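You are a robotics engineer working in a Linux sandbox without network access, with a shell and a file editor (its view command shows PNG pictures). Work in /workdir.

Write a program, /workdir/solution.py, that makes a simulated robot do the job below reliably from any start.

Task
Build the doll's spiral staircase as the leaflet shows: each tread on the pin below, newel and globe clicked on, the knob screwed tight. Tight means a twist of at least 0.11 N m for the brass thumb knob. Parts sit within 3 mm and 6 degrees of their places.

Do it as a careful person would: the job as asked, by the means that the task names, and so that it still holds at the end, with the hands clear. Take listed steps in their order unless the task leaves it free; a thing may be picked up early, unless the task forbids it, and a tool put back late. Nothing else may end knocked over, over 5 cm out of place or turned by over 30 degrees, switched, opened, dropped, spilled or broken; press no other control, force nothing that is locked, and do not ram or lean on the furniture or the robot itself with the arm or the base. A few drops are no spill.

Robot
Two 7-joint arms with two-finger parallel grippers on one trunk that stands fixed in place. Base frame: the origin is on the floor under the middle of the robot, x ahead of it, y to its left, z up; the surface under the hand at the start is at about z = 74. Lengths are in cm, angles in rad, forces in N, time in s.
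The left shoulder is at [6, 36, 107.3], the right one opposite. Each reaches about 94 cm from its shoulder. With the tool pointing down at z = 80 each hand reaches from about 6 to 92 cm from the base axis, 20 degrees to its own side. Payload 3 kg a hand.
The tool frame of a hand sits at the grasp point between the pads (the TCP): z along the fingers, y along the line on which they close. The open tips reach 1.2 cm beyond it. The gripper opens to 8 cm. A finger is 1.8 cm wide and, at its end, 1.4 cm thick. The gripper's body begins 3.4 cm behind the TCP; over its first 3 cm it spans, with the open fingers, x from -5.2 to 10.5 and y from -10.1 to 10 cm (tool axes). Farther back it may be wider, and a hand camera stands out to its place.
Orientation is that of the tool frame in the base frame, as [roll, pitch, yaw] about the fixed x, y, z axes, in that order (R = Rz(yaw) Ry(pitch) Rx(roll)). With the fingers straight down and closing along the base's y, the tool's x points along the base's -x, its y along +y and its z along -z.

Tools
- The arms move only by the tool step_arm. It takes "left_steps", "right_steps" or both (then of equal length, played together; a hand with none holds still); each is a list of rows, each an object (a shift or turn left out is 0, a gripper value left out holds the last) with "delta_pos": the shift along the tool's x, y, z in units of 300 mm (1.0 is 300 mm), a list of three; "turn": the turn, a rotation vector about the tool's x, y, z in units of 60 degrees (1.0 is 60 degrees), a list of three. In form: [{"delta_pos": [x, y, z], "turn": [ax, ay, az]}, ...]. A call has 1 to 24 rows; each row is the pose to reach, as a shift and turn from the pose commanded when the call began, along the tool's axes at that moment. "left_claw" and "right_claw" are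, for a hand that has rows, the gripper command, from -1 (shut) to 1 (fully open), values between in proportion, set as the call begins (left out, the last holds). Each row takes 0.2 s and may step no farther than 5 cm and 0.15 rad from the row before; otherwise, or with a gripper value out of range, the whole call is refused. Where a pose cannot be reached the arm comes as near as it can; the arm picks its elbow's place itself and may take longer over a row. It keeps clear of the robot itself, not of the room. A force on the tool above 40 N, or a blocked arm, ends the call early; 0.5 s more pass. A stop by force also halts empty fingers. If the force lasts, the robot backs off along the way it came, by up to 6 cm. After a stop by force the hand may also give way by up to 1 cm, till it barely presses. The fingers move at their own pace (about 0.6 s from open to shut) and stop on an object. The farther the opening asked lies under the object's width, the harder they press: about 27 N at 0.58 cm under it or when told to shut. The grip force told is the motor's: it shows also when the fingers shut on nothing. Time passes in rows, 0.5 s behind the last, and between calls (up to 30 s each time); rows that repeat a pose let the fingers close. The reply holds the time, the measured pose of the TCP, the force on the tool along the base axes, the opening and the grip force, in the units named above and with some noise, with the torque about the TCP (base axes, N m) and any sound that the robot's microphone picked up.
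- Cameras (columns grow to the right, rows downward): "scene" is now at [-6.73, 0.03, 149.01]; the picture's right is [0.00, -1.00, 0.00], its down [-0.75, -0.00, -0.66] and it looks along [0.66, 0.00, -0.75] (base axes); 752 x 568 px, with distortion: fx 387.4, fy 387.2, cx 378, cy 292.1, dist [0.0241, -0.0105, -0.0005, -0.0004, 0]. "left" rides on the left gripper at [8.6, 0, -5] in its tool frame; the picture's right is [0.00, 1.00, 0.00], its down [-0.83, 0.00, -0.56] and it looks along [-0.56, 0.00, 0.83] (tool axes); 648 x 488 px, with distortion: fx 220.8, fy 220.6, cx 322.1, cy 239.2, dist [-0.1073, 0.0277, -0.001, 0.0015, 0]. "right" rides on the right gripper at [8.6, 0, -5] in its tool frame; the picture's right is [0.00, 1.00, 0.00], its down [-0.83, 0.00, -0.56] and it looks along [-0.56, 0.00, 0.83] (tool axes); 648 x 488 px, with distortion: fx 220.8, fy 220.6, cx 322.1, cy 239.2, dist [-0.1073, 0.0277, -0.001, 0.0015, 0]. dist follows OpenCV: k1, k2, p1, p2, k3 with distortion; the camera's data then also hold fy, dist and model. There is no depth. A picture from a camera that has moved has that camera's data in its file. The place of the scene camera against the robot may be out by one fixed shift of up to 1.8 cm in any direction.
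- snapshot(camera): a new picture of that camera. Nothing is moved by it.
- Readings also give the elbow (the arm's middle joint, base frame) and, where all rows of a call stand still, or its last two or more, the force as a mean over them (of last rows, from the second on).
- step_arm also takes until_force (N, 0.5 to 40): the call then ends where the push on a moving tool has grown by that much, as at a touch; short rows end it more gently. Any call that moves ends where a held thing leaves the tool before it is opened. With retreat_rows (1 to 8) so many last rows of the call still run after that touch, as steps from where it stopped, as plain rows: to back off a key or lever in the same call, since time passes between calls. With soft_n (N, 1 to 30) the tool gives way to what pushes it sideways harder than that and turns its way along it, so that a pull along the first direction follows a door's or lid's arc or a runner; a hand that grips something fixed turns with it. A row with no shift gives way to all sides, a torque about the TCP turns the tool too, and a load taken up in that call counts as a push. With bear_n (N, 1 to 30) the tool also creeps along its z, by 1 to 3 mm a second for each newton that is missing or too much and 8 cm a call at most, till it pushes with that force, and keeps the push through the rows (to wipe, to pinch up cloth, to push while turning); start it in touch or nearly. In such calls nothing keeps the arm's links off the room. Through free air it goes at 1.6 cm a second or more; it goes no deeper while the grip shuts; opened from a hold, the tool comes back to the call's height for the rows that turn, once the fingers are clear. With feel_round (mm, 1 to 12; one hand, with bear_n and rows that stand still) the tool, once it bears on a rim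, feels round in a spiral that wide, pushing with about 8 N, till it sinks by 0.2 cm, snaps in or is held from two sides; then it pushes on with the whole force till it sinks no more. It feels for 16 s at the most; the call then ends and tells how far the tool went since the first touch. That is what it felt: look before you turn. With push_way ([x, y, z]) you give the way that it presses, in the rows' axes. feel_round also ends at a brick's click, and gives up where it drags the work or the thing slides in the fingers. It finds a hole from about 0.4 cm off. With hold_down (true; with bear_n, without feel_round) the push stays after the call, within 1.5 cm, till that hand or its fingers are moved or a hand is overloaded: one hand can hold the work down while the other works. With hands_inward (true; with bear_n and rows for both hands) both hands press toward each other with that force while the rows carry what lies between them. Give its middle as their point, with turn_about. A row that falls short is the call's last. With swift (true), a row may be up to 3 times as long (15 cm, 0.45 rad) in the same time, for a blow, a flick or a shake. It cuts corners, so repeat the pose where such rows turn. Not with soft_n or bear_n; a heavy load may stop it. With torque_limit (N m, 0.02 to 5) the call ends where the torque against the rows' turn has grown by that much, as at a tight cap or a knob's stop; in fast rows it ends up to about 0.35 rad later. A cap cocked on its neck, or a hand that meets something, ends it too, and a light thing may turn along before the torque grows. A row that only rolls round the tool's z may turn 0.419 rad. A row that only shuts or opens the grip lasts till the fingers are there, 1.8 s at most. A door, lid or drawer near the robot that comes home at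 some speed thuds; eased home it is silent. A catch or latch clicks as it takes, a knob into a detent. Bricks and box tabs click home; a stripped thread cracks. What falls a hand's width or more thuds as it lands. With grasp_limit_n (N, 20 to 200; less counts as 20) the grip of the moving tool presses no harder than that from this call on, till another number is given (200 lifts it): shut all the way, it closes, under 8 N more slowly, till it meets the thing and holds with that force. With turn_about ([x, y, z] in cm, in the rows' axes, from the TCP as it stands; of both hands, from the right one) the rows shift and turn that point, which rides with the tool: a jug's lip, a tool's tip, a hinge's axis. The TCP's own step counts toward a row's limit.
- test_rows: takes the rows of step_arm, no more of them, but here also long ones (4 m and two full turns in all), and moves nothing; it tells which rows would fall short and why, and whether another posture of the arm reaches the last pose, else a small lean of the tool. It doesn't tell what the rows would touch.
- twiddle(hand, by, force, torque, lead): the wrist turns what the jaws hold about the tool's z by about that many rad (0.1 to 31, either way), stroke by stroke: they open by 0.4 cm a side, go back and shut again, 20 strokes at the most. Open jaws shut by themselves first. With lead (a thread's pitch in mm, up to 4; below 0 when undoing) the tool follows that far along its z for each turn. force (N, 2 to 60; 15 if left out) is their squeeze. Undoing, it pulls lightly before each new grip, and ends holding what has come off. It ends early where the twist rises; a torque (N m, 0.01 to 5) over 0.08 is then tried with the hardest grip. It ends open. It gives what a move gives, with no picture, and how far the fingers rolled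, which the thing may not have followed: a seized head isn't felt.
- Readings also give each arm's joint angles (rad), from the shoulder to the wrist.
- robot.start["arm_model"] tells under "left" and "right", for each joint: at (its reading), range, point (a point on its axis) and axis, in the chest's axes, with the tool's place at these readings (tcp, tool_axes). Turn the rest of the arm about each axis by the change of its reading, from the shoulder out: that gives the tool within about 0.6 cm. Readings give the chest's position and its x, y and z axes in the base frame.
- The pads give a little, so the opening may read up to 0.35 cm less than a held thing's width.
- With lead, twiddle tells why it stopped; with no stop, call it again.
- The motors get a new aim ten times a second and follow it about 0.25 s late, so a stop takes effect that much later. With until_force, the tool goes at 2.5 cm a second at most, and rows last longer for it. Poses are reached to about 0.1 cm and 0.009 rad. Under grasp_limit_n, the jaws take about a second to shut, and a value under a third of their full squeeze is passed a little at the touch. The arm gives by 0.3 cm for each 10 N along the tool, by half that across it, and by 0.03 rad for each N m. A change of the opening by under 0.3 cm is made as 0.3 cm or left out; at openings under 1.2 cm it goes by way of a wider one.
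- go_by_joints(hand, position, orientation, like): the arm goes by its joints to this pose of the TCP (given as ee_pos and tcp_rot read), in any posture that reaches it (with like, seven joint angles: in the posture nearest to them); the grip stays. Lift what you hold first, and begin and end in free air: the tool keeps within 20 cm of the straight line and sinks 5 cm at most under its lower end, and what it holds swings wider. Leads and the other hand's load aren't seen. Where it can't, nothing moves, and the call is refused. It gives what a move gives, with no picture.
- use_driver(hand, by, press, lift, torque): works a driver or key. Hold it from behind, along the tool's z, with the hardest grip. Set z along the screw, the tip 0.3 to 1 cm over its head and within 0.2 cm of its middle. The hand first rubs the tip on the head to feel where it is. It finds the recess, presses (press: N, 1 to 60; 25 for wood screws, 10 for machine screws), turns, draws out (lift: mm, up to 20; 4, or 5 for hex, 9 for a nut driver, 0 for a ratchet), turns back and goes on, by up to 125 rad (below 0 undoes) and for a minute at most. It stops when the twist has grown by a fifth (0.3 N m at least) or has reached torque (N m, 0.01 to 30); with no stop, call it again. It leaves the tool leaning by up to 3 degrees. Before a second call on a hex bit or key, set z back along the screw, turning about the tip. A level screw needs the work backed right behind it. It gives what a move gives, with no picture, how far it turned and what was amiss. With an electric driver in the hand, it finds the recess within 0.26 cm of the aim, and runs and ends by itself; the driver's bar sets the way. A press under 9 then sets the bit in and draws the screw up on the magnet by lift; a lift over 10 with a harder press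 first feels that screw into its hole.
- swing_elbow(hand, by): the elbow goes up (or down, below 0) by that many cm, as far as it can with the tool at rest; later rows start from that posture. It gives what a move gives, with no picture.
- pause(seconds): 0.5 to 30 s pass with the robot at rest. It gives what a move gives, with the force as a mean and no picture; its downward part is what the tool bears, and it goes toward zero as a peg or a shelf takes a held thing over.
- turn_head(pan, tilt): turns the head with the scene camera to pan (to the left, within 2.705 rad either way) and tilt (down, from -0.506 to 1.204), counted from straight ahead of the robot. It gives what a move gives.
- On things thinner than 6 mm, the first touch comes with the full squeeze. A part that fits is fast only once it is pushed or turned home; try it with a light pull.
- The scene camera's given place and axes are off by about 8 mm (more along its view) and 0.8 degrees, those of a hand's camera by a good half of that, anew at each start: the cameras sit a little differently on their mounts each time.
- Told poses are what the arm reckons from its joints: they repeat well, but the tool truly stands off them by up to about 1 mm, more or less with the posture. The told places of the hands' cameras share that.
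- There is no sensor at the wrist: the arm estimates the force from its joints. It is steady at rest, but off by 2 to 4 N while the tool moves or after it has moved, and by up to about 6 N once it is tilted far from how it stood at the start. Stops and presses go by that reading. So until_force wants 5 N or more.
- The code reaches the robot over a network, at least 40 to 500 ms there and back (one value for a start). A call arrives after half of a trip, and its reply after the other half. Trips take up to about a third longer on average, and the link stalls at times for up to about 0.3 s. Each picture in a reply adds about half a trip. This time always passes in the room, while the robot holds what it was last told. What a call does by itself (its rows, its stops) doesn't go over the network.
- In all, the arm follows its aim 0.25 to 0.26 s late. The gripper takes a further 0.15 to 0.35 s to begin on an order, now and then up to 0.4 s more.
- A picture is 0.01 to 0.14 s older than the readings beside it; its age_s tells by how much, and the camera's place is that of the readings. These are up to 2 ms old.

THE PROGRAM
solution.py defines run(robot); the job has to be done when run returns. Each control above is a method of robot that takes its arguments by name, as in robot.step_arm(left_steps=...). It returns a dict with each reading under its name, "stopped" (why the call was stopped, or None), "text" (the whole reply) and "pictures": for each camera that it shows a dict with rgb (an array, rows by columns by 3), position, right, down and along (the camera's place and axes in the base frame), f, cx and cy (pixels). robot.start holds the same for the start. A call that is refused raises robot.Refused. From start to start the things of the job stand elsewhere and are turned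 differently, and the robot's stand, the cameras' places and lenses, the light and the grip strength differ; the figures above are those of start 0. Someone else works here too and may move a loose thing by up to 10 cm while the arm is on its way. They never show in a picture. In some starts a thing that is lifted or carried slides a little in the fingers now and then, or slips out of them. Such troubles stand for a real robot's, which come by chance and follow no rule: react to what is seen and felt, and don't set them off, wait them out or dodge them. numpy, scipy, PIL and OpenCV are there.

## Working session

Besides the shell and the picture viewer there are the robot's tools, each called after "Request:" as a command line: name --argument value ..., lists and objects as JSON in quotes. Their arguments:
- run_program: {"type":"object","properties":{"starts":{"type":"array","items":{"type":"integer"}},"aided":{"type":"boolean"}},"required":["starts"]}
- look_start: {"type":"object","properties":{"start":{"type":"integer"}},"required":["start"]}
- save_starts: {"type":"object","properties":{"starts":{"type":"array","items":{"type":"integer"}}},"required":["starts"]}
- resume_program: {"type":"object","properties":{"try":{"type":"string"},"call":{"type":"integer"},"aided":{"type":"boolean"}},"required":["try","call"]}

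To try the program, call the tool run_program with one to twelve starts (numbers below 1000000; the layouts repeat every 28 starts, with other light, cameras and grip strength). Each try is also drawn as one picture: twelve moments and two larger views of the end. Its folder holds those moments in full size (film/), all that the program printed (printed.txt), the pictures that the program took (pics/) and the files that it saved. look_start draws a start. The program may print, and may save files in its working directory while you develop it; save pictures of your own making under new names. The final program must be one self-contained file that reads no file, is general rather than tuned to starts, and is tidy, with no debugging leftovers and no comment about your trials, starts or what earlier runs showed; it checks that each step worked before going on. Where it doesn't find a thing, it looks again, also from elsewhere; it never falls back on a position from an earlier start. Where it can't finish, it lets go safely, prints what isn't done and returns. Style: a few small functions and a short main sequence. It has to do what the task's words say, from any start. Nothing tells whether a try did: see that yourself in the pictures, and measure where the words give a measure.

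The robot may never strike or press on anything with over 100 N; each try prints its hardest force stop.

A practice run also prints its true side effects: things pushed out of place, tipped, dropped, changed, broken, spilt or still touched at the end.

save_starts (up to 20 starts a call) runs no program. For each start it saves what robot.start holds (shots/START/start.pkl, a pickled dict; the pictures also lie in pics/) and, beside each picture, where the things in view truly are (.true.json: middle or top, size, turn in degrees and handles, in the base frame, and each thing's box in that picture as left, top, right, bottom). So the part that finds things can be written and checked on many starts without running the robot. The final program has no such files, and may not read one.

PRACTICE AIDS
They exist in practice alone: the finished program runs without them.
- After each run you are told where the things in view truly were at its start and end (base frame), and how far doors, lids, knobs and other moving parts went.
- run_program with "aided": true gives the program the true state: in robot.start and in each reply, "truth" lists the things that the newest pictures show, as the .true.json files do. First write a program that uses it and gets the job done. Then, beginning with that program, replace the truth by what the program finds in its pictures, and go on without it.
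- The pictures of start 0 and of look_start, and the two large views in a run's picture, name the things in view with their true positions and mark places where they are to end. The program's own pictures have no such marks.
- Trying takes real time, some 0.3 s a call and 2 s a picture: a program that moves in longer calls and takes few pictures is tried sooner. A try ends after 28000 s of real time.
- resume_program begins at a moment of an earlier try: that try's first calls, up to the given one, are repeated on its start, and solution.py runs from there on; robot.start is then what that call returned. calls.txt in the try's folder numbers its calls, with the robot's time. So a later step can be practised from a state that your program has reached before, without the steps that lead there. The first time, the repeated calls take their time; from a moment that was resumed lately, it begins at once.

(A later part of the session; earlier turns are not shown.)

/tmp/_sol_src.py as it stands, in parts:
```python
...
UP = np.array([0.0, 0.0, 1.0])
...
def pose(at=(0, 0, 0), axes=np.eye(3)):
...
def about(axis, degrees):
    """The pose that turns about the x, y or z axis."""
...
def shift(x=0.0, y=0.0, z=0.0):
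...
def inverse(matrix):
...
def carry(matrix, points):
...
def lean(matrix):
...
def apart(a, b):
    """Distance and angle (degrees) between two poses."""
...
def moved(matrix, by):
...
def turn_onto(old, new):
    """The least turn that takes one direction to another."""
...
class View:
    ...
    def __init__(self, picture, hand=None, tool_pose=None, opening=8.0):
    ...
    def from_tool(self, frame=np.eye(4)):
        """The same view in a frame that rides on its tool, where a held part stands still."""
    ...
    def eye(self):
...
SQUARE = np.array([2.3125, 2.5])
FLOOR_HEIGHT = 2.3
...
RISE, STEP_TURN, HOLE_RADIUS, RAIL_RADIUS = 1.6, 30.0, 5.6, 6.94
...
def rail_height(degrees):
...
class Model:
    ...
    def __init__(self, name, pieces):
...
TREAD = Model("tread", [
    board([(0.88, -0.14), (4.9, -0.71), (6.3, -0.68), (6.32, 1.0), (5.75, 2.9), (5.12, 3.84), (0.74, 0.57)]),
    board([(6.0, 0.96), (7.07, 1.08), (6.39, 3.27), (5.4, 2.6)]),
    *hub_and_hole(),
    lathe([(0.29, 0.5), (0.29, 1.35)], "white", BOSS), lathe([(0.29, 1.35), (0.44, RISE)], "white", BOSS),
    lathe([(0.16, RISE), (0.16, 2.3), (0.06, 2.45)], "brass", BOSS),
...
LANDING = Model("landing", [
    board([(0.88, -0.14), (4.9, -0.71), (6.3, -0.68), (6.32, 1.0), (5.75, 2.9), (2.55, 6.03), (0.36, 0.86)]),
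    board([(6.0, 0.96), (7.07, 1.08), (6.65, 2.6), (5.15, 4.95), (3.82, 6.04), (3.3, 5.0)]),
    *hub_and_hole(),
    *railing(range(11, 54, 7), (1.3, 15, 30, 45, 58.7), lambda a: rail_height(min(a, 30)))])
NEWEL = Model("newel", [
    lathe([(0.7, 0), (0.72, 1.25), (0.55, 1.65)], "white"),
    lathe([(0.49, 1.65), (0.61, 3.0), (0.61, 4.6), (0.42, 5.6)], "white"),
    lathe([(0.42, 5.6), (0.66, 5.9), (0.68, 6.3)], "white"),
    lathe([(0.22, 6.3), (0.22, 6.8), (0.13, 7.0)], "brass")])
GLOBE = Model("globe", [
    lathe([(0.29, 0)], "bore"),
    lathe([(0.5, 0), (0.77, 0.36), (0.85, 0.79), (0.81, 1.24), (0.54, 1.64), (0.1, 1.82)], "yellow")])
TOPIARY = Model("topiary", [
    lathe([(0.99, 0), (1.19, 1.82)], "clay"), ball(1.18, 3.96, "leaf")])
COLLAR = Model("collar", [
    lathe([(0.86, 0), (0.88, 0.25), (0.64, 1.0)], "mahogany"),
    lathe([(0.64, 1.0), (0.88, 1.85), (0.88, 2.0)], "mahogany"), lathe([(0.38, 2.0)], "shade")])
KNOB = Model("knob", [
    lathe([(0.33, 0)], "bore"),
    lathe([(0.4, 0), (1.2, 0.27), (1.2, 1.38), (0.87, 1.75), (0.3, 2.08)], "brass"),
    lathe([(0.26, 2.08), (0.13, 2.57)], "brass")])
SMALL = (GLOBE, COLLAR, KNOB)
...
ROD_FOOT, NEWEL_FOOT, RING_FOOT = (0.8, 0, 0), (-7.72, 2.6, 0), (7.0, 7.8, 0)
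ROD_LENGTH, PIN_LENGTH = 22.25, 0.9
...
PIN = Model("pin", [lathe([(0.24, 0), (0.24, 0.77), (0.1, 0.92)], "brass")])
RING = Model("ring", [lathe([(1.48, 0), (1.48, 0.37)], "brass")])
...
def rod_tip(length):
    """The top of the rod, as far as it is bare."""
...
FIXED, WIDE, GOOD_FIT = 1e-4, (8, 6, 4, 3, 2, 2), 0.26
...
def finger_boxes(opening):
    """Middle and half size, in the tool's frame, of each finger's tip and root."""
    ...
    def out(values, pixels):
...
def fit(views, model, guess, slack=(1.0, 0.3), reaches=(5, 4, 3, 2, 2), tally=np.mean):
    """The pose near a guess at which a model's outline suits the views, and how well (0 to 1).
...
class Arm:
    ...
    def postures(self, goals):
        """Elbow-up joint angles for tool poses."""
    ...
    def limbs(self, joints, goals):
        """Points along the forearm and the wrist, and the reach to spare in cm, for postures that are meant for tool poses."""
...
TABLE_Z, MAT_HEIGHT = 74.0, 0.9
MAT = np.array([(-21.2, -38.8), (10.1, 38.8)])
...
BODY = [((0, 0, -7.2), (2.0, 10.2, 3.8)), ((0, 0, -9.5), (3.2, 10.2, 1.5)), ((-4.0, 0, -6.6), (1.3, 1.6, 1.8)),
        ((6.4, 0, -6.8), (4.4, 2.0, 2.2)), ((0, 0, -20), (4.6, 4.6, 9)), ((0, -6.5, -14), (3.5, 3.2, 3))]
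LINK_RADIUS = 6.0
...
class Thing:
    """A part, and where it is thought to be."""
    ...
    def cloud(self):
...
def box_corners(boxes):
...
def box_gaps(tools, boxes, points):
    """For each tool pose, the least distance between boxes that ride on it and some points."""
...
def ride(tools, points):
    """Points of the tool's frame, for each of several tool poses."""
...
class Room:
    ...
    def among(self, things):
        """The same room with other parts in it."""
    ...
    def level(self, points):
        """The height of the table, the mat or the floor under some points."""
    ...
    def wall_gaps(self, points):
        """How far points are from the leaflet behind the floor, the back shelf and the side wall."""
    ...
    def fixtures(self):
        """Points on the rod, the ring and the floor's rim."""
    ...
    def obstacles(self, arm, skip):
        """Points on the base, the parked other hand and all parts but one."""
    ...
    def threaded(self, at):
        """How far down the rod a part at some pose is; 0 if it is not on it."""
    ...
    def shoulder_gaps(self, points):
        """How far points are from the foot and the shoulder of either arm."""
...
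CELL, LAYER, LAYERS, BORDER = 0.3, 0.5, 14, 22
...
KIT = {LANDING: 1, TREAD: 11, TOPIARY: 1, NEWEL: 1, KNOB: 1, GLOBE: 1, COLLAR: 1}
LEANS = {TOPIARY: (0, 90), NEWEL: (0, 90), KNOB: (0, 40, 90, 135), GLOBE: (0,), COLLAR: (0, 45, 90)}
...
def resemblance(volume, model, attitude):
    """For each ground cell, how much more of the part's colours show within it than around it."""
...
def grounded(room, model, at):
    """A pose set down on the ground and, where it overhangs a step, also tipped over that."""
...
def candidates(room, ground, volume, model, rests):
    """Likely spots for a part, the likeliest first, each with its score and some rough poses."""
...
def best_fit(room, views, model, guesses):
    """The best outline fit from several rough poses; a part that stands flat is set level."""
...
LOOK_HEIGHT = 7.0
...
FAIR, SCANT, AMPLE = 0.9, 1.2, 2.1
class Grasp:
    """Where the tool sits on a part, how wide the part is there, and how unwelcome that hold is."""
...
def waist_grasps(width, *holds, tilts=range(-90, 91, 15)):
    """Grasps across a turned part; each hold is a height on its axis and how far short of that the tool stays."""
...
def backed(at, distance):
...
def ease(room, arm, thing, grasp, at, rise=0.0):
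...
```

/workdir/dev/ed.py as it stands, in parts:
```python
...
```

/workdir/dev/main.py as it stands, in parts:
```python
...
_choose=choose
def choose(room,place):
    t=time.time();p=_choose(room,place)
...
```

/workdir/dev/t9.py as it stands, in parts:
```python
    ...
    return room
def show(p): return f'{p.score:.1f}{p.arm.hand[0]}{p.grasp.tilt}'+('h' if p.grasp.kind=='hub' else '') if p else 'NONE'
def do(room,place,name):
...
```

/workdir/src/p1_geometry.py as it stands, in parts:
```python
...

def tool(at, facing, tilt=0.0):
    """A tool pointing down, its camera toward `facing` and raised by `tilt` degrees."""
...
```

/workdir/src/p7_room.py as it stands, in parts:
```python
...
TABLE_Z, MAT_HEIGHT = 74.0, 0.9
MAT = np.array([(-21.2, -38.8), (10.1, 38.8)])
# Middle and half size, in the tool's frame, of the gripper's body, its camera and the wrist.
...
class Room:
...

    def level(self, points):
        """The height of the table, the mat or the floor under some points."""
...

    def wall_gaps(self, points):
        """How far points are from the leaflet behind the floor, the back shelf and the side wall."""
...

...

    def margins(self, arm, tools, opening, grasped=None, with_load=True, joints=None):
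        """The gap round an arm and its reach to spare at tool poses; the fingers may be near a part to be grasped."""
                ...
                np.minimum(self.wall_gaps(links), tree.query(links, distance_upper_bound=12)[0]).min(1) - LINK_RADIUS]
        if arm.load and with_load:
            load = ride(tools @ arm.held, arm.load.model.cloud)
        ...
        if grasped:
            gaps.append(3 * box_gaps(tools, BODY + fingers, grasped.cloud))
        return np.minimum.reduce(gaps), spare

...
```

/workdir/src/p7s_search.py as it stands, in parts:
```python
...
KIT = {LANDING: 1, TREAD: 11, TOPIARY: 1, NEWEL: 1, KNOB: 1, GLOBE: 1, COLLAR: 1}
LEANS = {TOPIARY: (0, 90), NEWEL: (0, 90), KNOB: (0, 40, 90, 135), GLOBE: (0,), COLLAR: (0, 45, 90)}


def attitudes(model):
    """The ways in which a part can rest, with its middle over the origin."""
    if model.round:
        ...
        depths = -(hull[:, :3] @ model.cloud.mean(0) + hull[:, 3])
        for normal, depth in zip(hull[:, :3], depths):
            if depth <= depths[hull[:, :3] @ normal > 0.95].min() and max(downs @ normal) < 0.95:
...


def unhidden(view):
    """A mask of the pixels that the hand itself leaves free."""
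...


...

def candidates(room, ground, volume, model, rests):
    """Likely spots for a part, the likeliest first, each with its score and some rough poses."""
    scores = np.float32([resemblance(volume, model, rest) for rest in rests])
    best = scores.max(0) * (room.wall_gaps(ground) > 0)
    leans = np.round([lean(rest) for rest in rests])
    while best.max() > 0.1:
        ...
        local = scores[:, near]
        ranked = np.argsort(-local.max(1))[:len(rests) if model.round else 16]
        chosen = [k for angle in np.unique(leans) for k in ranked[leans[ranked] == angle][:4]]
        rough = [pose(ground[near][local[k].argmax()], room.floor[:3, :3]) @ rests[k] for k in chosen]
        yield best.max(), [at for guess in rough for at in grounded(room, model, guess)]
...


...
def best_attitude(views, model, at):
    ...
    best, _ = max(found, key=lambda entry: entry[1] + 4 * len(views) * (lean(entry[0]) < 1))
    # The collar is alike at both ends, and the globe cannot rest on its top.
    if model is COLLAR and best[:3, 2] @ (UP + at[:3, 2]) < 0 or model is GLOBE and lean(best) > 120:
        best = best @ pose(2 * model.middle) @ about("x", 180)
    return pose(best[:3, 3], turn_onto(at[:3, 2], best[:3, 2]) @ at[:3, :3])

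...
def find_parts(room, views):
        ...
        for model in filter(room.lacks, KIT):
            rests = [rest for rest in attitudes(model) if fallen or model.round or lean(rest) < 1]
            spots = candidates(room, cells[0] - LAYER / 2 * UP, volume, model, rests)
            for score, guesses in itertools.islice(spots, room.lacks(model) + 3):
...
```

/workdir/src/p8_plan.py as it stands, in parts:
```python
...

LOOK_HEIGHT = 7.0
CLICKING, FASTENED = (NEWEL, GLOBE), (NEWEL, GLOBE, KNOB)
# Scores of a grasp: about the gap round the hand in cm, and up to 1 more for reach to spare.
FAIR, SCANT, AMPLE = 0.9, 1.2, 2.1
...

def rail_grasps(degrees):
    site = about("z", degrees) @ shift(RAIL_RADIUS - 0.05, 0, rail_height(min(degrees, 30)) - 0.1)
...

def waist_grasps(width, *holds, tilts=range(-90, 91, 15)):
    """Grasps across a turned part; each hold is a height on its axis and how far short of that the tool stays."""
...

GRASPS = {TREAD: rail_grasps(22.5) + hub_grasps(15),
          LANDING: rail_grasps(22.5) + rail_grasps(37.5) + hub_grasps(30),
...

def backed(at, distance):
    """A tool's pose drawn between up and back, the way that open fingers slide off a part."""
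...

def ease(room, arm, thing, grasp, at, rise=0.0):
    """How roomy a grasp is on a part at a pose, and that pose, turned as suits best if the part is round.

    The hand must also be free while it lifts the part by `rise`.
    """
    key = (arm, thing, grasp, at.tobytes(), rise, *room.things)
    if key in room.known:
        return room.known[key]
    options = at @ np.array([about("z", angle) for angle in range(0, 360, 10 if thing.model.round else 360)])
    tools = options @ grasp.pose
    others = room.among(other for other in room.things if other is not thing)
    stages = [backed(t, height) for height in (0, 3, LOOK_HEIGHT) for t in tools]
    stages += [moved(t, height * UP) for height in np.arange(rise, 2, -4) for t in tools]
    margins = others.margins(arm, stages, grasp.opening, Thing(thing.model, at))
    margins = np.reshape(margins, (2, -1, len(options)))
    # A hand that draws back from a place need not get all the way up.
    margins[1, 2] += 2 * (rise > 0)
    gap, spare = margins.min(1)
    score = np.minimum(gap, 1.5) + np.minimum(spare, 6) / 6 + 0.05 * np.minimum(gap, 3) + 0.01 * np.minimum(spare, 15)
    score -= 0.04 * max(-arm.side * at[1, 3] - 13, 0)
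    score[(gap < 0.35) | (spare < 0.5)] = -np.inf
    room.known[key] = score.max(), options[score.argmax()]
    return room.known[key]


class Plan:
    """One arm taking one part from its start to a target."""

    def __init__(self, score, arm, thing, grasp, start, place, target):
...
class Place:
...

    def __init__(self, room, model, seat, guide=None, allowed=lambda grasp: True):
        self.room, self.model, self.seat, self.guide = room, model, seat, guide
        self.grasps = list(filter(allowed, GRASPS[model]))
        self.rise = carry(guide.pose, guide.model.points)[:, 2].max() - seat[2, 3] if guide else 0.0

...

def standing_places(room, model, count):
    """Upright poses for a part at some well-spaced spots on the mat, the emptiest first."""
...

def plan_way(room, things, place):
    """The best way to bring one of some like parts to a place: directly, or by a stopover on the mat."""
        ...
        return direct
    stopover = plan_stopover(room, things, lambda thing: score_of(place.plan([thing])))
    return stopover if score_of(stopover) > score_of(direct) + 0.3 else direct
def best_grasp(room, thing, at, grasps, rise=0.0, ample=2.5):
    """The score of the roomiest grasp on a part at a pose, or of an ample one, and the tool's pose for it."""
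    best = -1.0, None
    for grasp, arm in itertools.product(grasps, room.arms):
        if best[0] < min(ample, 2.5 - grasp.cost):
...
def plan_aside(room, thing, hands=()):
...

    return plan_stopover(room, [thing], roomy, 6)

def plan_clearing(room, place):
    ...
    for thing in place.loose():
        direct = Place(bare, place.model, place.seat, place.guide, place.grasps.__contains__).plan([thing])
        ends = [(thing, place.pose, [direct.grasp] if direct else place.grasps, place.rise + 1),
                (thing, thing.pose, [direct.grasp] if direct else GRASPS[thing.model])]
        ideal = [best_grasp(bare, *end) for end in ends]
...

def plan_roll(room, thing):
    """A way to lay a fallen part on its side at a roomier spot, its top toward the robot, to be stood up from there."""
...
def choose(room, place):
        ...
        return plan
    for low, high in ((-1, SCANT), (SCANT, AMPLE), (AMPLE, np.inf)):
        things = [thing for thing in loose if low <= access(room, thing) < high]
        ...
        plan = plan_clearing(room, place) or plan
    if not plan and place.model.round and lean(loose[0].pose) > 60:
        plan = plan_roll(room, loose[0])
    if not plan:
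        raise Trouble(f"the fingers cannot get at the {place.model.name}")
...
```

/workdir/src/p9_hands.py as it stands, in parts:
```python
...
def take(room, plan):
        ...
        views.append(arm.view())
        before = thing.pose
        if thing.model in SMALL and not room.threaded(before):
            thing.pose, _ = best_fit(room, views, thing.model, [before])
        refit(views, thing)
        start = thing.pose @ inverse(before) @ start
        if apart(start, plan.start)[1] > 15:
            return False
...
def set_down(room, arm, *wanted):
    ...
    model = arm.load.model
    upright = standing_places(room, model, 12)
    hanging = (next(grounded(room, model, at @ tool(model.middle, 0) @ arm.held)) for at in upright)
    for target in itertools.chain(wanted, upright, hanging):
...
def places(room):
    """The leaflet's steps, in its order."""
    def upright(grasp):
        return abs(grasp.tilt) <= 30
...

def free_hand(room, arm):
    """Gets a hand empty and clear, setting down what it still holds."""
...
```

View /tmp/a.png

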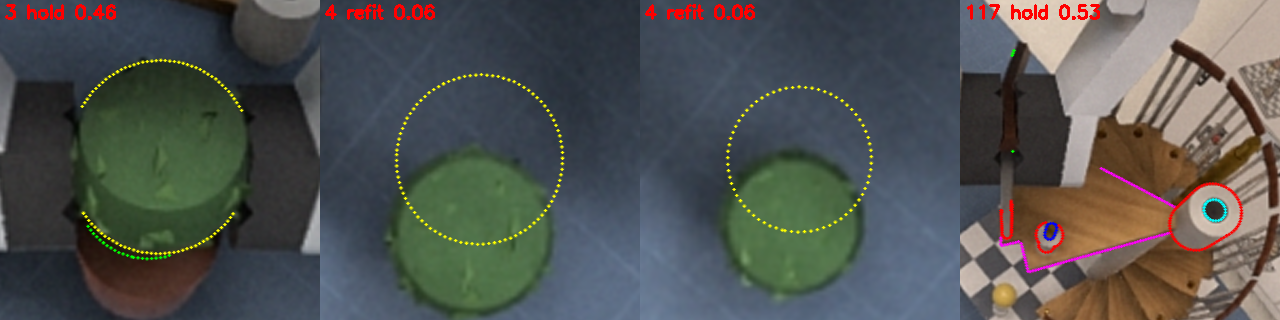

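```bash
cd /workdir; sed -n '/^def slips/,/^def side_look/p' src/p9_hands.py; cat dev/holds.py; cat > /tmp/h1.py <<'EOF'
import sys;sys.path.insert(0,'/workdir/dev')
from st import *
N=load('033_start96',3);arm=R();arm.held=N['guess'];arm.load=Thing(TOPIARY,None)
views=[v.from_tool(arm.held) for v in N['views']];ims=[];L=[]
print(arm.held.round(2))
for guess,slack,h in slips(arm):
    c,q=fit(views,TOPIARY,guess,slack,WIDE);print(guess[:3,3].round(1),'->',c[:3,3].round(2),round(apart(c,np.eye(4))[1]),round(q,2),h)
    if len(ims)<6: ims.append(overlay(views[0],TOPIARY,c,320,pad=20));L.append('%.2f'%q)
mont(ims,6,labels=L)
EOF
python /tmp/h1.py
```

```text
def slips(arm):
    """Ways in which the held part may have moved between the pads: a rough change, its slack, and a handicap."""
    def turned(axis, angles):
        return [inverse(arm.held) @ about(axis, angle) @ arm.held for angle in angles]

    model, swung = arm.load.model, turned("y", (0, -6, 6, -14, 14, -24, 24, -36, 36, -50, 50))
    if not model.round:
        rocked = turned("x", (-6, 6)) + turned("z", (-6, 6))
        return [(np.eye(4), (0.45, 0.005), 0)] + [(at, (0.45, 0.15), 0) for at in rocked + swung]
    # One camera hardly tells how far off a turned part is, so only a change that shows clearly counts.
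    rock = (FIXED if model in SMALL else 0.03, FIXED, FIXED)
    slid = [(shift(z=z), ((0.01, 0.1, 0.4), rock), 0.07 + 0.1 * abs(z)) for z in (-0.8, -0.4, 0, 0.4, 0.8)]
    tipped = [(at, (0.25, (0.03, 0.15, FIXED)), 0.18) for at in swung if model not in SMALL]
    return [(np.eye(4), ((0.01, 0.1, 0.02), rock), 0)] + slid + tipped


def measure_hold(arm, views=None):
    """Updates the pose of the held part in the tool's frame, and tells if the pictures show it."""
    views, found = [view.from_tool(arm.held) for view in views or [arm.view()]], []
    for guess, slack, handicap in slips(arm):
        change, quality = fit(views, arm.load.model, guess, slack, WIDE)
        found.append((quality - handicap - min(0.005 * apart(change, np.eye(4))[1], 0.12), change, quality))
    _, change, quality = max(found, key=lambda entry: entry[0])
    if quality > 0.2:
        arm.held = arm.held @ change
    return quality > 0.2


def side_look(room, arm, thing, facings):
"""in-hand notes of round parts, grouped by grasp"""
import sys,re;sys.path.insert(0,'/workdir/dev')
from notes import *
def grasps(pattern=('028_*','03[1-9]_*','04*'),names=('topiary','newel','globe','collar','knob')):
    for run in sorted(r for p in pattern for r in glob.glob('/workdir/runs/'+p)):
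        run=run.split('/')[-1];seq=[];plan=None;pre=None
        for l in list(open(rundir(run)+'/printed.txt'))+['PLAN']:
            if l.startswith('PLAN'):
                if seq: yield run,plan,pre,seq
                seq=[];plan=l[5:].split(' score')[0];pre=None
            m=re.match(r'\[(\d+)\] c\d+ (hold|refit) (\w+) ',l)
            if m and m[3] in names:
                if m[2]=='hold': seq.append(int(m[1]))
                elif not seq: pre=int(m[1])
[[ 0.87 -0.    0.5  -1.42]
 [-0.   -1.    0.    0.01]
 [ 0.5  -0.   -0.87  3.25]
 [ 0.    0.    0.    1.  ]]
[0. 0. 0.] -> [ 0.   -0.02  0.  ] 0 0.14 0
[ 0.   0.  -0.8] -> [-0.   -0.02 -0.25] 1 0.16 0.15000000000000002
[ 0.   0.  -0.4] -> [-0.    0.06  0.27] 0 0.37 0.11000000000000001
[0. 0. 0.] -> [-0.    0.05  0.27] 0 0.37 0.07
[0.  0.  0.4] -> [-0.    0.06  0.27] 0 0.37 0.11000000000000001
[0.  0.  0.8] -> [-0.    0.07  0.28] 0 0.36 0.15000000000000002
[0. 0. 0.] -> [-0.16  0.04  0.11] 1 0.48 0.18
[-0.4  0.  -0. ] -> [-0.19  0.05  0.1 ] 1 0.48 0.18
[ 0.4 -0.   0.1] -> [-0.14  0.04  0.11] 1 0.47 0.18
[-0.9  0.   0. ] -> [-0.41 -0.05  0.12] 4 0.47 0.18
[ 0.8 -0.   0.2] -> [0.93 0.01 0.25] 15 0.37 0.18
[-1.5  0.   0.1] -> [-1.29  0.02  0.26] 17 0.59 0.18
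[ 1.4 -0.   0.5] -> [1.55 0.01 0.48] 25 0.34 0.18
[-2.1  0.   0.4] -> [-2.15 -0.11  0.41] 33 0.12 0.18
[ 2.  -0.   0.9] -> [1.95 0.04 0.68] 31 0.3 0.18
[-2.8  0.   1. ] -> [-2.81 -0.1   0.83] 44 0.1 0.18
[ 2.6 -0.   1.6] -> [ 2.31 -0.01  0.93] 38 0.29 0.18
```

View /tmp/a.png

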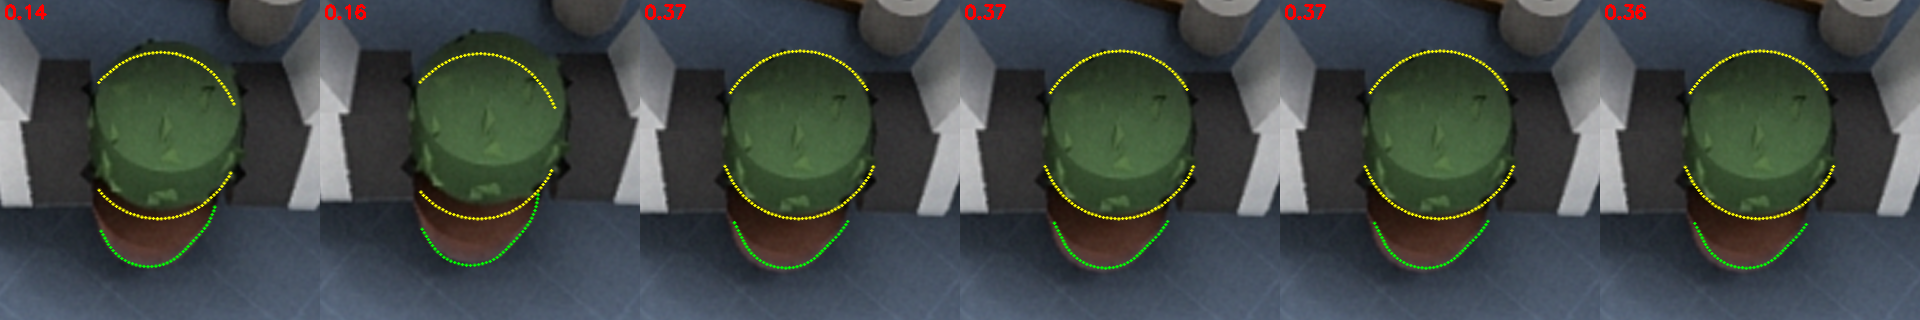

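```bash
cd /workdir; cp -r src /tmp/src_033; cat > /tmp/e1.py <<'EOF'
import sys;sys.path.insert(0,'/workdir/dev')
from ed import *
# --- hold
between('p9_hands','def slips(arm):','def measure_hold','''def slips(arm):
    """Ways in which the held part may have moved between the pads: a rough change, its slack, and a handicap."""
    def turned(axis, angle):
        return inverse(arm.held) @ about(axis, angle) @ arm.held

    model, swings = arm.load.model, (0, -6, 6, -14, 14, -24, 24, -36, 36, -50, 50)
    if not model.round:
        turns = [turned(axis, angle) for axis in "xz" for angle in (-6, 6)] + [turned("y", angle) for angle in swings]
        return [(np.eye(4), (0.45, 0.005), 0)] + [(at, (0.45, 0.15), 0) for at in turns]
    # One camera hardly tells how far off a round part is, so only a change that shows clearly counts.
    rock = (FIXED if model in SMALL else 0.03, FIXED, FIXED)
    slid = [(shift(z=z), ((0.01, 0.1, 0.4), rock), 0.07 + 0.1 * abs(z)) for z in (-0.8, -0.4, 0, 0.4, 0.8)]
    tipped = [(turned("y", angle), (0.25, (0.03, 0.15, FIXED)), 0.17 + min(abs(angle), 24) / 200)
              for angle in swings if model not in SMALL]
    return [(np.eye(4), ((0.01, 0.1, 0.02), rock), 0)] + slid + tipped


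''')
# --- take
sub('p9_hands','''        before = thing.pose
        if thing.model in SMALL and not room.threaded(before):
            thing.pose, _ = best_fit(room, views, thing.model, [before])
        refit(views, thing)
        start = thing.pose @ inverse(before) @ start
''','''        if thing.model in SMALL and len(views) > 1 and not room.threaded(thing.pose):
            thing.pose, _ = best_fit(room, views, thing.model, [thing.pose])
        refit(views, thing)
        start = aligned(plan.start, thing.pose) if thing.model.round else thing.pose
''')
sub('p1_geometry','''def tool(at''','''def aligned(matrix, other):
    """A pose at the place and along the z axis of another, turned as little as can be."""
    return pose(other[:3, 3], turn_onto(matrix[:3, 2], other[:3, 2]) @ matrix[:3, :3])


def tool(at''')
sub('p7s_search','''    # The collar is alike at both ends, and the globe cannot rest on its top.
    if model is COLLAR and best[:3, 2] @ (UP + at[:3, 2]) < 0 or model is GLOBE and lean(best) > 120:
        best = best @ pose(2 * model.middle) @ about("x", 180)
    return pose(best[:3, 3], turn_onto(at[:3, 2], best[:3, 2]) @ at[:3, :3])''','''    # The collar is alike at both ends; the globe and the knob cannot rest on their tops.
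    if best[:3, 2] @ (UP + at[:3, 2]) < 0 if model is COLLAR else lean(best) > (120 if model is GLOBE else 155):
        best = best @ pose(2 * centre) @ about("x", 180)
    return aligned(at, best)''')
# --- room
sub('p7_room','MAT = np.array([(-21.2, -38.8), (10.1, 38.8)])','MAT = np.array([(-21.3, -38.8), (10.35, 38.8)])')
between('p7_room','    def level(self','    def wall_gaps','''    def level(self, points, margin=0.0):
        """The height of the table, the mat or the floor under some points, or within a margin round them."""
        flat = carry(inverse(self.floor), points)[..., :2]
        on_mat = np.all((flat > MAT[0] - margin) & (flat < MAT[1] + margin), -1)
        on_floor = np.all(np.abs(flat) < 4 * SQUARE + margin, -1)
        return self.floor[2, 3] - np.where(on_floor, 0, FLOOR_HEIGHT - MAT_HEIGHT * on_mat)

''')
between('p7_room','    def margins(self','        if arm.load and with_load','''    def ground_gaps(self, tools, opening):
        """The gap under the hand at tool poses; the fingertips may come much nearer than the rest."""
        tips, body = ride(tools, box_corners(finger_boxes(opening))), ride(tools, box_corners(BODY))
        return np.minimum(8 * (tips[..., 2] - self.level(tips, 0.3) - 0.05).min(1),
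                          (body[..., 2] - self.level(body)).min(1))

    def margins(self, arm, tools, opening, grasped=None, with_load=True, joints=None):
        """The gap round an arm at tool poses, and its reach to spare; the fingers may be near a part to be grasped."""
        tools, boxes = np.array(tools), BODY + finger_boxes(opening)
        points, corners = self.obstacles(arm, arm.load), ride(tools, box_corners(boxes))
        links, spare = arm.limbs(arm.postures(tools) if joints is None else joints, tools)
        tree = cKDTree(points)
        link_gaps = [self.wall_gaps(links), links[..., 2] - TABLE_Z, tree.query(links, distance_upper_bound=12)[0]]
        gaps = [box_gaps(tools, boxes, points), self.ground_gaps(tools, opening), self.wall_gaps(corners).min(1),
                self.shoulder_gaps(corners).min(1), np.min(link_gaps, (0, 2)) - LINK_RADIUS]
''')
sub('p7_room','gaps.append(3 * box_gaps(tools, BODY + fingers, grasped.cloud))','gaps.append(3 * box_gaps(tools, boxes, grasped.cloud))')
# --- attitudes
between('p7s_search','def attitudes(model):','def unhidden','''def rests(model):
    """The ways in which a part can rest, the steadiest first, with its middle over the origin."""
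    if model.round:
        turns = [about("y", angle) for angle in LEANS[model]]
    else:
        hull, downs = ConvexHull(model.points).equations, [-UP]
        depths = -(hull[:, :3] @ model.cloud.mean(0) + hull[:, 3])
        for normal, depth in zip(hull[depths.argsort(), :3], np.sort(depths)):
            if depth <= depths[hull[:, :3] @ normal > 0.95].min() and max(downs @ normal) < 0.95:
                downs.append(normal)
        turns = [pose(axes=turn_onto(down, -UP)) for down in downs]
    return [moved(at, -np.r_[carry(at, model.middle)[:2], carry(at, model.points)[:, 2].min()]) for at in turns]


def attitudes(model):
    """Each rest of a part, turned every way."""
    return [about("z", angle) @ rest for rest in rests(model)
            for angle in range(0, 360, 15 if not model.round else 30 if lean(rest) > 1 else 360)]


''')
sub('p7s_search','def candidates(room, ground, volume, model, rests):','def candidates(room, ground, volume, model, ways):')
sub('p7s_search','resemblance(volume, model, rest) for rest in rests])','resemblance(volume, model, way) for way in ways])')
sub('p7s_search','[lean(rest) for rest in rests]','[lean(way) for way in ways]')
sub('p7s_search','[:len(rests) if model.round','[:len(ways) if model.round')
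sub('p7s_search','@ rests[k] for k','@ ways[k] for k')
sub('p7s_search','''            rests = [rest for rest in attitudes(model) if fallen or model.round or lean(rest) < 1]
            spots = candidates(room, cells[0] - LAYER / 2 * UP, volume, model, rests)''','''            ways = [way for way in attitudes(model) if fallen or model.round or lean(way) < 1]
            spots = candidates(room, cells[0] - LAYER / 2 * UP, volume, model, ways)''')
sub('p7s_search','KNOB: (0, 40, 90, 135), GLOBE: (0,), COLLAR: (0, 45, 90)}','KNOB: (0, 90, 135, 40), GLOBE: (0, 90), COLLAR: (0, 90, 45)}')
# --- grasps
between('p8_plan','def rail_grasps','def waist_grasps','''def rail_site(degrees):
    return about("z", degrees) @ shift(RAIL_RADIUS - 0.05, 0, rail_height(min(degrees, 30)) - 0.1)


def rail_grasps(degrees):
    return [Grasp("rail", rail_site(degrees) @ about("z", facing), tilt, 0.0, 0.36, abs(tilt - 35) / 150)
            for facing in (-90, 90) for tilt in (-55, -45, -30, -15, 0, 15, 30, 45, 55, 65)]


def hub_grasps(degrees):
    square = [Grasp("hub", about("z", degrees + facing) @ shift(z=1.1), tilt, 0.6, 1.84, 0.8)
              for facing in (0, 180) for tilt in range(-60, 61, 20)]
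    return square + [Grasp("hub", about("z", degrees + facing) @ shift(z=1.4), tilt, 0.6, 1.84, 1.2 + abs(tilt) / 200)
                     for facing in range(30, 360, 30) if facing != 180 for tilt in (-25, 0, 25, 45)]


def fallen_grasps(*angles):
    """Grasps for a stair that has fallen over: along its railing, on its board, or on its hub from below."""
    middle = about("z", np.mean(angles))
    railing = [Grasp("railing", rail_site(angle) @ about("z", facing), tilt, 0.0, 0.36, 1.4) for angle in angles
               for facing in (-90, 90) for tilt in (-120, -90, -60, -45, 45, 55, 65, 72, 80, 90, 120)]
    board = [Grasp("board", middle @ shift(3.6, 0, 0.25) @ about("x", side), tilt, 0.5, 0.5, 1.6)
             for side in (-90, 90) for tilt in range(0, 360, 30)]
    return railing + board + [Grasp("hub", middle @ shift(z=0.8) @ about("z", facing), tilt, 0.5, 1.84, 1.6)
                              for facing in (0, 180) for tilt in range(80, 290, 25)]


''')
between('p8_plan','GRASPS = {TREAD','def backed','''GRASPS = {TREAD: rail_grasps(22.5) + hub_grasps(15) + fallen_grasps(8, 22),
          LANDING: rail_grasps(22.5) + rail_grasps(37.5) + hub_grasps(30) + fallen_grasps(8, 22, 30, 38, 52),
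          TOPIARY: waist_grasps(2.36, (2.9, 0), (2.9, 0.7)),
          NEWEL: waist_grasps(1.22, (4.1, 0), (4.1, 0.8)),
          GLOBE: waist_grasps(1.74, (0.95, 0.5), (0.95, 0.8)) + waist_grasps(1.74, (0.35, 0.95), tilts=(-67, -60, 75)),
          COLLAR: waist_grasps(1.76, (1.0, 0.5), (1.0, 0.8), (1.5, 0.4)),
          KNOB: waist_grasps(2.42, (0.85, 0.55), (1.15, 0.78)) + waist_grasps(2.42, (0.85, 0.5), tilts=(-120, 120))
          + [Grasp("waist", shift(z=2.0), tilt, 0.05, 2.42, 1.2) for tilt in (-25, 35, 42)]}
GRASPS = {model: sorted(grasps, key=lambda grasp: grasp.cost) for model, grasps in GRASPS.items()}


def all_grasps(room, thing):
    """A part's grasps; a small one can also be plucked from straight above, off centre, however it lies."""
    if thing.model in SMALL and thing not in room.known:
        centre = inverse(thing.pose) @ pose(thing.cloud.mean(0), room.floor[:3, :3])
        sites = [centre @ about("z", angle) for angle in range(0, 360, 15)]
        widths = np.array([np.ptp(thing.model.points @ site[:3, 1]) for site in sites])
        steady = widths < np.minimum(np.roll(widths, 1), np.roll(widths, -1)) + 0.06
        room.known[thing] = [Grasp("top", site @ shift(aside), 0, 0.6, width, 1.6 + abs(aside) / 3)
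                             for aside in (0, -0.45, 0.45) for site, width in itertools.compress(zip(sites, widths), steady)]
    return GRASPS[thing.model] + room.known.get(thing, [])


''')
between('p8_plan','def ease(','class Plan','''def ease(room, arm, thing, grasp, at, rise=0.0):
    """How roomy a grasp is on a part at a pose, and that pose, turned as suits best if the part is round.

    The hand must also be free while it lifts the part by `rise`.
    """
    others = room.among(other for other in room.things if other is not thing)
    key = (arm, grasp, at.tobytes(), rise, *others.things)
    if key in room.known:
        return room.known[key]
    options = at @ SPINS[:len(SPINS) if thing.model.round else 1]
    options = options[room.ground_gaps(options @ grasp.pose, grasp.opening) > 0.35]
    if not len(options):
        return room.known.setdefault(key, (-np.inf, at))
    tools = options @ grasp.pose
    stages = [backed(t, height) for height in (0, 3, LOOK_HEIGHT) for t in tools]
    stages += [moved(t, height * UP) for height in np.arange(rise, 2, -4) for t in tools]
    margins = others.margins(arm, stages, grasp.opening, Thing(thing.model, at))
    margins = np.reshape(margins, (2, -1, len(options)))
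    # A hand that draws back from a place need not get all the way up.
    margins[1, 2] += 2 * (rise > 0)
    gap, spare = margins.min(1)
    score = np.minimum(gap, 1.5) + np.minimum(spare, 6) / 6 + 0.05 * np.minimum(gap, 3) + 0.01 * np.minimum(spare, 15)
    score -= 0.04 * max(-arm.side * at[1, 3] - 13, 0)
    score[(gap < 0.35) | (spare < 0.5)] = -np.inf
    return room.known.setdefault(key, (score.max(), options[score.argmax()]))


''')
sub('p8_plan','LOOK_HEIGHT = 7.0\n','LOOK_HEIGHT = 7.0\nSPINS = np.array([about("z", angle) for angle in range(0, 360, 10)])\n')
sub('p8_plan','''    def __init__(self, room, model, seat, guide=None, allowed=lambda grasp: True):
        self.room, self.model, self.seat, self.guide = room, model, seat, guide
        self.grasps = list(filter(allowed, GRASPS[model]))
''','''    def __init__(self, room, model, seat, guide, grasps):
        self.room, self.model, self.seat, self.guide, self.grasps = room, model, seat, guide, grasps
''')
between('p8_plan','def standing_places','def plan_way','''def open_spots(room, model, count):
    """Some well-spaced spots on the mat with room for a part, the emptiest first."""
    spots = carry(room.floor, [(x, y, MAT_HEIGHT - FLOOR_HEIGHT) for x in (-15.5, -11, -6, 0)
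                               for y in range(-30, 31, 3) if x < -15 or abs(y) > 17])
    loads = [arm.load for arm in room.arms]
    taken = np.concatenate([room.fixtures(), room.pegs] + [thing.cloud for thing in room.things if thing not in loads])
    space = cKDTree(taken[:, :2]).query(spots[:, :2])[0]
    chosen = []
    for index in np.argsort(-np.minimum(space, 13) + 0.03 * np.abs(spots[:, 1] - room.floor[1, 3])):
        spaced = all(np.linalg.norm(spots[index] - spot) > 10 for spot in chosen)
        if spaced and space[index] > (3.5 if model.round else 5.5):
            chosen.append(spots[index])
    return chosen[:count]


def mat_poses(room, model, count, rest=None):
    """Poses for a part at some open spots, turned every way; upright, unless another rest is given."""
    rest = shift(*-model.middle[:2]) if rest is None else rest
    angles = range(0, 360, 360 if model.round and lean(rest) < 1 else 45)
    return [pose(spot) @ about("z", angle) @ rest for spot in open_spots(room, model, count) for angle in angles]


def plan_to(room, things, at):
    """A way to bring one of some like parts to a pose on the mat."""
    return Place(room, things[0].model, inverse(room.floor) @ at, None, all_grasps(room, things[0])).plan(things)


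def plan_stopover(room, things, onward, poses):
    """A way to set one of some like parts down on the mat, at one of some poses that `onward` scores well."""
    if all(best_grasp(room, thing, thing.pose, all_grasps(room, thing), ample=-0.99)[1] is None for thing in things):
        return None
    best, ranked = None, sorted([(onward(Thing(things[0].model, at)), at) for at in poses], key=lambda spot: -spot[0])
    for rank, (score, at) in enumerate(ranked):
        if score <= score_of(best) or best and rank >= 8:
            break
        plan = plan_to(room, things, at)
        if plan:
            plan.score = min(plan.score + 0.5, score)
            best = max(best, plan, key=score_of)
    return best


''')
sub('p8_plan','''plan_stopover(room, things, lambda thing: score_of(place.plan([thing])))''','''plan_stopover(room, things, lambda stood: score_of(place.plan([stood])), mat_poses(room, place.model, 4))''')
sub('p8_plan','return plan_stopover(room, [thing], roomy, 6)','return plan_stopover(room, [thing], roomy, mat_poses(room, thing.model, 6))')
sub('p8_plan','best = -1.0, None\n    for grasp, arm in itertools.product(grasps','best = -1.5, None\n    for grasp, arm in itertools.product(grasps')
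sub('p8_plan','ample=-0.99','ample=-1.4')
sub('p8_plan','place.guide, place.grasps.__contains__)','place.guide, place.grasps)')
sub('p8_plan','[direct.grasp] if direct else GRASPS[thing.model])]','[direct.grasp] if direct else all_grasps(room, thing))]')
between('p8_plan','def plan_roll','def choose','''def plan_roll(room, thing, place):
    """A way to stand a fallen part up anyhow, or else to lay it at an open spot from which it can go on."""
    def onward(laid):
        return max(map(score_of, [place.plan([laid])] + [plan_to(room, [laid], at) for at in upright[:8]]))

    model, upright = thing.model, mat_poses(room, thing.model, 3)
    lying = [at for rest in rests(model)[1:2 if model.round else 3] for at in mat_poses(room, model, 2, rest)]
    return plan_stopover(room, [thing], lambda stood: AMPLE, upright) or plan_stopover(room, [thing], onward, lying)


def plan_rescue(room, place):
    """A way to move aside a stair that has fallen, or a part that is needed late and would be shut in by then."""
    for thing in room.things:
        if thing.placed or room.threaded(thing.pose):
            continue
        in_the_way = np.linalg.norm((thing.cloud - room.on_floor(ROD_FOOT)[:3, 3])[:, :2], axis=1).min() < 8
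        fallen = not thing.model.round and (lean(thing.pose) > 60 or in_the_way)
        late = thing.model in (LANDING, COLLAR, KNOB) and thing.model is not place.model
        if fallen or late and access(room, thing) < SCANT:
            aside = plan_aside(room, thing)
            if score_of(aside) > (0 if fallen else max(access(room, thing), -1) + 0.6):
                return aside
    return None


''')
sub('p8_plan','for low, high in ((-1, SCANT)','for low, high in ((-np.inf, SCANT)')
sub('p8_plan','''    if not plan and place.model.round and lean(loose[0].pose) > 60:
        plan = plan_roll(room, loose[0])
''','''    for thing in loose:
        if not plan and lean(thing.pose) > 20:
            plan = plan_roll(room, thing, place)
''')
sub('p9_hands','upright = standing_places(room, model, 12)\n    hanging = (next(grounded(room, model, at @ tool(model.middle, 0) @ arm.held)) for at in upright)',
 '''upright = (at @ spin for at in mat_poses(room, model, 12) for spin in SPINS[::4 if model.round else 36])
    hanging = (next(grounded(room, model, tool(spot, facing) @ arm.held))
               for spot in open_spots(room, model, 12) for facing in range(0, 360, 45))''')
between('p9_hands','    def upright(grasp):','def free_hand','''    def place(model, seat, guide, tilt=90):
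        grasps = [grasp for grasp in GRASPS[model] if grasp.kind in ("rail", "waist") and abs(grasp.tilt) <= tilt]
        return Place(room, model, seat, guide, grasps)

    def on_rod(model, height, angle=0, tilt=90):
        tip = Thing(rod_tip(np.clip(ROD_LENGTH - height, 1, 6)), rod @ shift(z=ROD_LENGTH))
        return place(model, rod @ shift(z=height) @ about("z", angle), tip, tilt)

    ring, pin, rod = (pose(foot) for foot in (RING_FOOT, NEWEL_FOOT, ROD_FOOT))
    yield place(TOPIARY, ring, Thing(RING, ring), tilt=75)
    yield place(NEWEL, pin, Thing(PIN, pin), tilt=30)
    yield place(GLOBE, pin @ shift(z=6.3), Thing(NEWEL, pin))
    for step, model in enumerate([TREAD] * 11 + [LANDING]):
        yield on_rod(model, RISE * step, 180 + STEP_TURN * step)
    yield on_rod(COLLAR, 12 * RISE)
    yield on_rod(KNOB, ROD_LENGTH - 0.25, tilt=0)


''')
EOF
python /tmp/e1.py
cat > dev/fallen.py <<'EOF'
"""plans for fallen parts: python fallen.py LAYOUT MODEL STEP RESTS"""
import sys;sys.path.insert(0,'/workdir/dev')
from t9 import *
L,name,k=int(sys.argv[1]),sys.argv[2],int(sys.argv[3]);model={m.name:m for m in KIT}[name]
room=mkroom(L);steps=list(places(room));room.finished=[Thing(p.model,p.pose) for p in steps]
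place=steps[k];rng=np.random.default_rng(L)
for p in steps[:k]:
    if p.loose(): t=p.loose()[0];t.pose,t.placed=p.pose,True
    else: room.things.append(Thing(p.model,p.pose,True))
base=[t for t in room.things if t.model is not model or t.placed]
for r in map(int,sys.argv[4].split(',')):
  rest=rests(model)[r];n=0
  while n<int(os.environ.get('N',6)):
    xy=np.array([rng.uniform(-22,9),rng.uniform(-35,35)]);h=rng.uniform(0,360)
    at=next(grounded(room,model,pose(carry(room.floor,(*xy,0)))@about('z',h)@rest));th=Thing(model,at);room.things=[Thing(t.model,t.pose,t.placed) for t in base]+[th]
    gap=cKDTree(np.concatenate([t.cloud for t in base]+[room.fixtures()])).query(th.cloud)[0].min()
    if gap<.3 or room.wall_gaps(th.cloud).min()<-1: continue
    n+=1;t0=time.time();print(name,'rest',r,rest[2,:3].round(2),xy.round(),round(h),'gap %.1f'%gap,do(room,place,''),round(time.time()-t0),flush=True)
EOF
sed -i "s/('h' if p.grasp.kind=='hub' else '')/dict(hub='h',railing='R',board='B',top='T').get(p.grasp.kind,'')/" dev/t9.py dev/st.py
export OMP_NUM_THREADS=1; (timeout 500 python dev/fallen.py 21 tread 13 1,2 > /tmp/f1.txt 2>&1 & timeout 500 python dev/fallen.py 6 landing 14 1,2 > /tmp/f2.txt 2>&1; wait); cat /tmp/f1.txt /tmp/f2.txt
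```

```text
tread rest 1 [ 0.45 -0.88 -0.13] [-19.   9.] 353 gap 0.5 :(tre0.9r-45R)2.5r55 2
tread rest 1 [ 0.45 -0.88 -0.13] [ -9. -27.] 345 gap 5.8 :(tre0.8r90R)2.0l30 3
tread rest 1 [ 0.45 -0.88 -0.13] [ -1. -21.] 242 gap 6.4 :(tre1.0r80R)2.0l30 3
tread rest 1 [ 0.45 -0.88 -0.13] [  9. -20.] 307 gap 7.1 :(tre1.3r180B)(tre1.8r80R)2.5r55 26
tread rest 1 [ 0.45 -0.88 -0.13] [ -0. -19.] 67 gap 5.5 :(tre1.6r72R)2.5r55 2
tread rest 1 [ 0.45 -0.88 -0.13] [  8. -11.] 159 gap 0.4 :(tre0.3r90R)2.1r55 2
tread rest 2 [-0.06  0.99 -0.14] [-14.  -2.] 274 gap 0.6 :(tre1.8r90R)2.5r55 2
tread rest 2 [-0.06  0.99 -0.14] [  2. -22.] 261 gap 4.7 :(tre1.8r90R)2.5r55 3
tread rest 2 [-0.06  0.99 -0.14] [-16. -23.] 231 gap 11.3 :(tre1.2l65)2.1l45 3
tread rest 2 [-0.06  0.99 -0.14] [-13. -34.] 69 gap 8.9 :(lan2.1r30)(tre1.5r-55)2.5r55 17
tread rest 2 [-0.06  0.99 -0.14] [-10.  22.] 95 gap 8.1 :(tre0.6l90R)2.5r55 3
tread rest 2 [-0.06  0.99 -0.14] [ 8. 15.] 28 gap 4.4 :NONE 1
landing rest 1 [-0.88 -0.48  0.  ] [-10.  34.] 228 gap 20.1 :(lan1.4r45h)2.7r30 2
landing rest 1 [-0.88 -0.48  0.  ] [-18. -31.] 306 gap 16.2 :(lan2.1r0h)2.7r30 1
landing rest 1 [-0.88 -0.48  0.  ] [-22.  34.] 298 gap 22.9 :(lan2.1r-20h)2.7r30 2
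landing rest 1 [-0.88 -0.48  0.  ] [  2. -32.] 75 gap 18.0 :(lan1.9r-25h)2.7r30 2
landing rest 1 [-0.88 -0.48  0.  ] [-18. -22.] 179 gap 7.8 :(lan1.4r45h)2.7r30 2
landing rest 1 [-0.88 -0.48  0.  ] [  5. -25.] 158 gap 10.4 :(lan1.8r45h)2.7r30 2
landing rest 2 [ 0.84 -0.53 -0.13] [  8. -16.] 322 gap 1.5 :(lan0.4r180B)(lan2.1r65)2.7r30 27
landing rest 2 [ 0.84 -0.53 -0.13] [-11. -13.] 317 gap 0.5 :(lan2.1r65)2.7r30 2
landing rest 2 [ 0.84 -0.53 -0.13] [-20.  26.] 298 gap 13.9 :(lan2.1r65)2.7r30 1
landing rest 2 [ 0.84 -0.53 -0.13] [  6. -31.] 86 gap 15.7 :(lan2.1r65)2.7r30 2
landing rest 2 [ 0.84 -0.53 -0.13] [-1. 21.] 351 gap 4.9 :(lan0.5r-60R)2.7r30 2
landing rest 2 [ 0.84 -0.53 -0.13] [-17. -17.] 303 gap 6.3 :(lan1.8r65)2.7r30 2
```

```bash
cd /workdir; cat > /tmp/e1.py <<'EOF'
import sys;sys.path.insert(0,'/workdir/dev')
from ed import *
sub('p8_plan','''    railing = [Grasp("railing", rail_site(angle) @ about("z", facing), tilt, 0.0, 0.36, 1.4) for angle in angles
               for facing in (-90, 90) for tilt in (-120, -90, -60, -45, 45, 55, 65, 72, 80, 90, 120)]''','''    railing = [Grasp("railing", rail_site(angle) @ about("z", facing), tilt, 0.0, 0.36, 0.9 + min(abs(tilt), 90) / 120)
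               for angle in angles for facing in (-90, 90) for tilt in (-120, -90, -60, -45, 45, 55, 65, 72, 80, 90, 120)]''')
sub('p8_plan','''    lying = [at for rest in rests(model)[1:2 if model.round else 3] for at in mat_poses(room, model, 2, rest)]
''','''    on_its_side = [rest for rest in rests(model) if 60 < lean(rest) < 110 and rest[2, 3] < 1.5]
    lying = [at for rest in on_its_side for at in mat_poses(room, model, 2, rest)]
''')
sub('p7s_search','''    """The ways in which a part can rest, the steadiest first, with its middle over the origin."""''','''    """The ways in which a part can rest, with its middle over the origin."""''')
sub('p7s_search','zip(hull[depths.argsort(), :3], np.sort(depths))','zip(hull[:, :3], depths)')
EOF
python /tmp/e1.py
cat > dev/replan.py <<'EOF'
"""python replan.py RUN:CALL ... : plan the rest of the job from a recorded state"""
import sys;sys.path.insert(0,'/workdir/dev')
from st import *
for a in sys.argv[1:]:
  run,c,*n=a.split(':');room=state(run,int(c));out=[];t0=time.time();k=0
  for place in places(room):
    if place.is_filled(): continue
    k+=1
    if n and k>int(n[0]): break
    o=place.model.name[:3]+':'
    for _ in range(6):
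        try: p=choose(room,place)
        except Trouble as e: o+='NONE';t=place.loose()[0];t.pose,t.placed=place.pose,True;break
        o+=show(p) if p.place is place else f'({p.thing.model.name[:3]}L{lean(p.thing.pose):.0f}>{lean(p.target):.0f} {show(p)})'
        p.thing.pose=p.target
        if p.place is place: p.thing.placed=True;break
    out.append(o)
  print(a,' '.join(out),round(time.time()-t0),flush=True)
EOF
export OMP_NUM_THREADS=1; ls runs/033_start114/state* runs/033_start101/state* | tr '\n' ' '; (timeout 500 python dev/replan.py 033_start105:491 033_start90:718 033_start90:533 033_start114:126:1 033_start96:205:1 > /tmp/f1.txt 2>&1 & timeout 500 python dev/replan.py 033_start101:45:1 033_start101:583 033_start90:106:1 032_start86:-1:3 > /tmp/f2.txt 2>&1; wait); cat /tmp/f1.txt /tmp/f2.txt
```

```text
runs/033_start101/state045.pkl runs/033_start101/state085.pkl runs/033_start101/state126.pkl runs/033_start101/state166.pkl runs/033_start101/state200.pkl runs/033_start101/state231.pkl runs/033_start101/state262.pkl runs/033_start101/state291.pkl runs/033_start101/state326.pkl runs/033_start101/state353.pkl runs/033_start101/state393.pkl runs/033_start101/state428.pkl runs/033_start101/state461.pkl runs/033_start101/state488.pkl runs/033_start101/state528.pkl runs/033_start101/state552.pkl runs/033_start101/state583.pkl runs/033_start114/state049.pkl runs/033_start114/state100.pkl runs/033_start114/state126.pkl 033_start105:491 tre:(treL97>0 0.8l72R)2.6l30 tre:2.3r0 lan:2.5r30 col:1.6r0 kno:(knoL33>0 1.9r-15)1.9r0 6
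033_start90:718 tre:(knoL0>0 1.6r30)(treL103>97 0.9l180B)(treL97>0 1.5r72R)2.6r15 lan:2.7r30 col:2.1r0 kno:2.1r0 19
033_start90:533 tre:(knoL0>0 1.6l30)1.9r55 tre:2.0l65 tre:2.4r55 tre:2.4r55 tre:2.5l45 tre:2.4r30 tre:(treL103>97 0.1l30B)(treL97>0 1.5r72R)2.5l30 lan:2.7r30 col:2.1r0 kno:2.1r0 77
033_start114:126:1 glo:NONE 0
033_start96:205:1 glo:1.7r15 0
033_start101:45:1 top:(knoL0>0 0.1r42)1.4l-30 7
033_start101:583 kno:NONE 4
033_start90:106:1 glo:0.9r30 0
032_start86:-1:3 top:(topL0>0 2.2r15)2.2l-15 new:2.7l0 glo:(gloL0>0 1.3r0T)2.1r0 14
```

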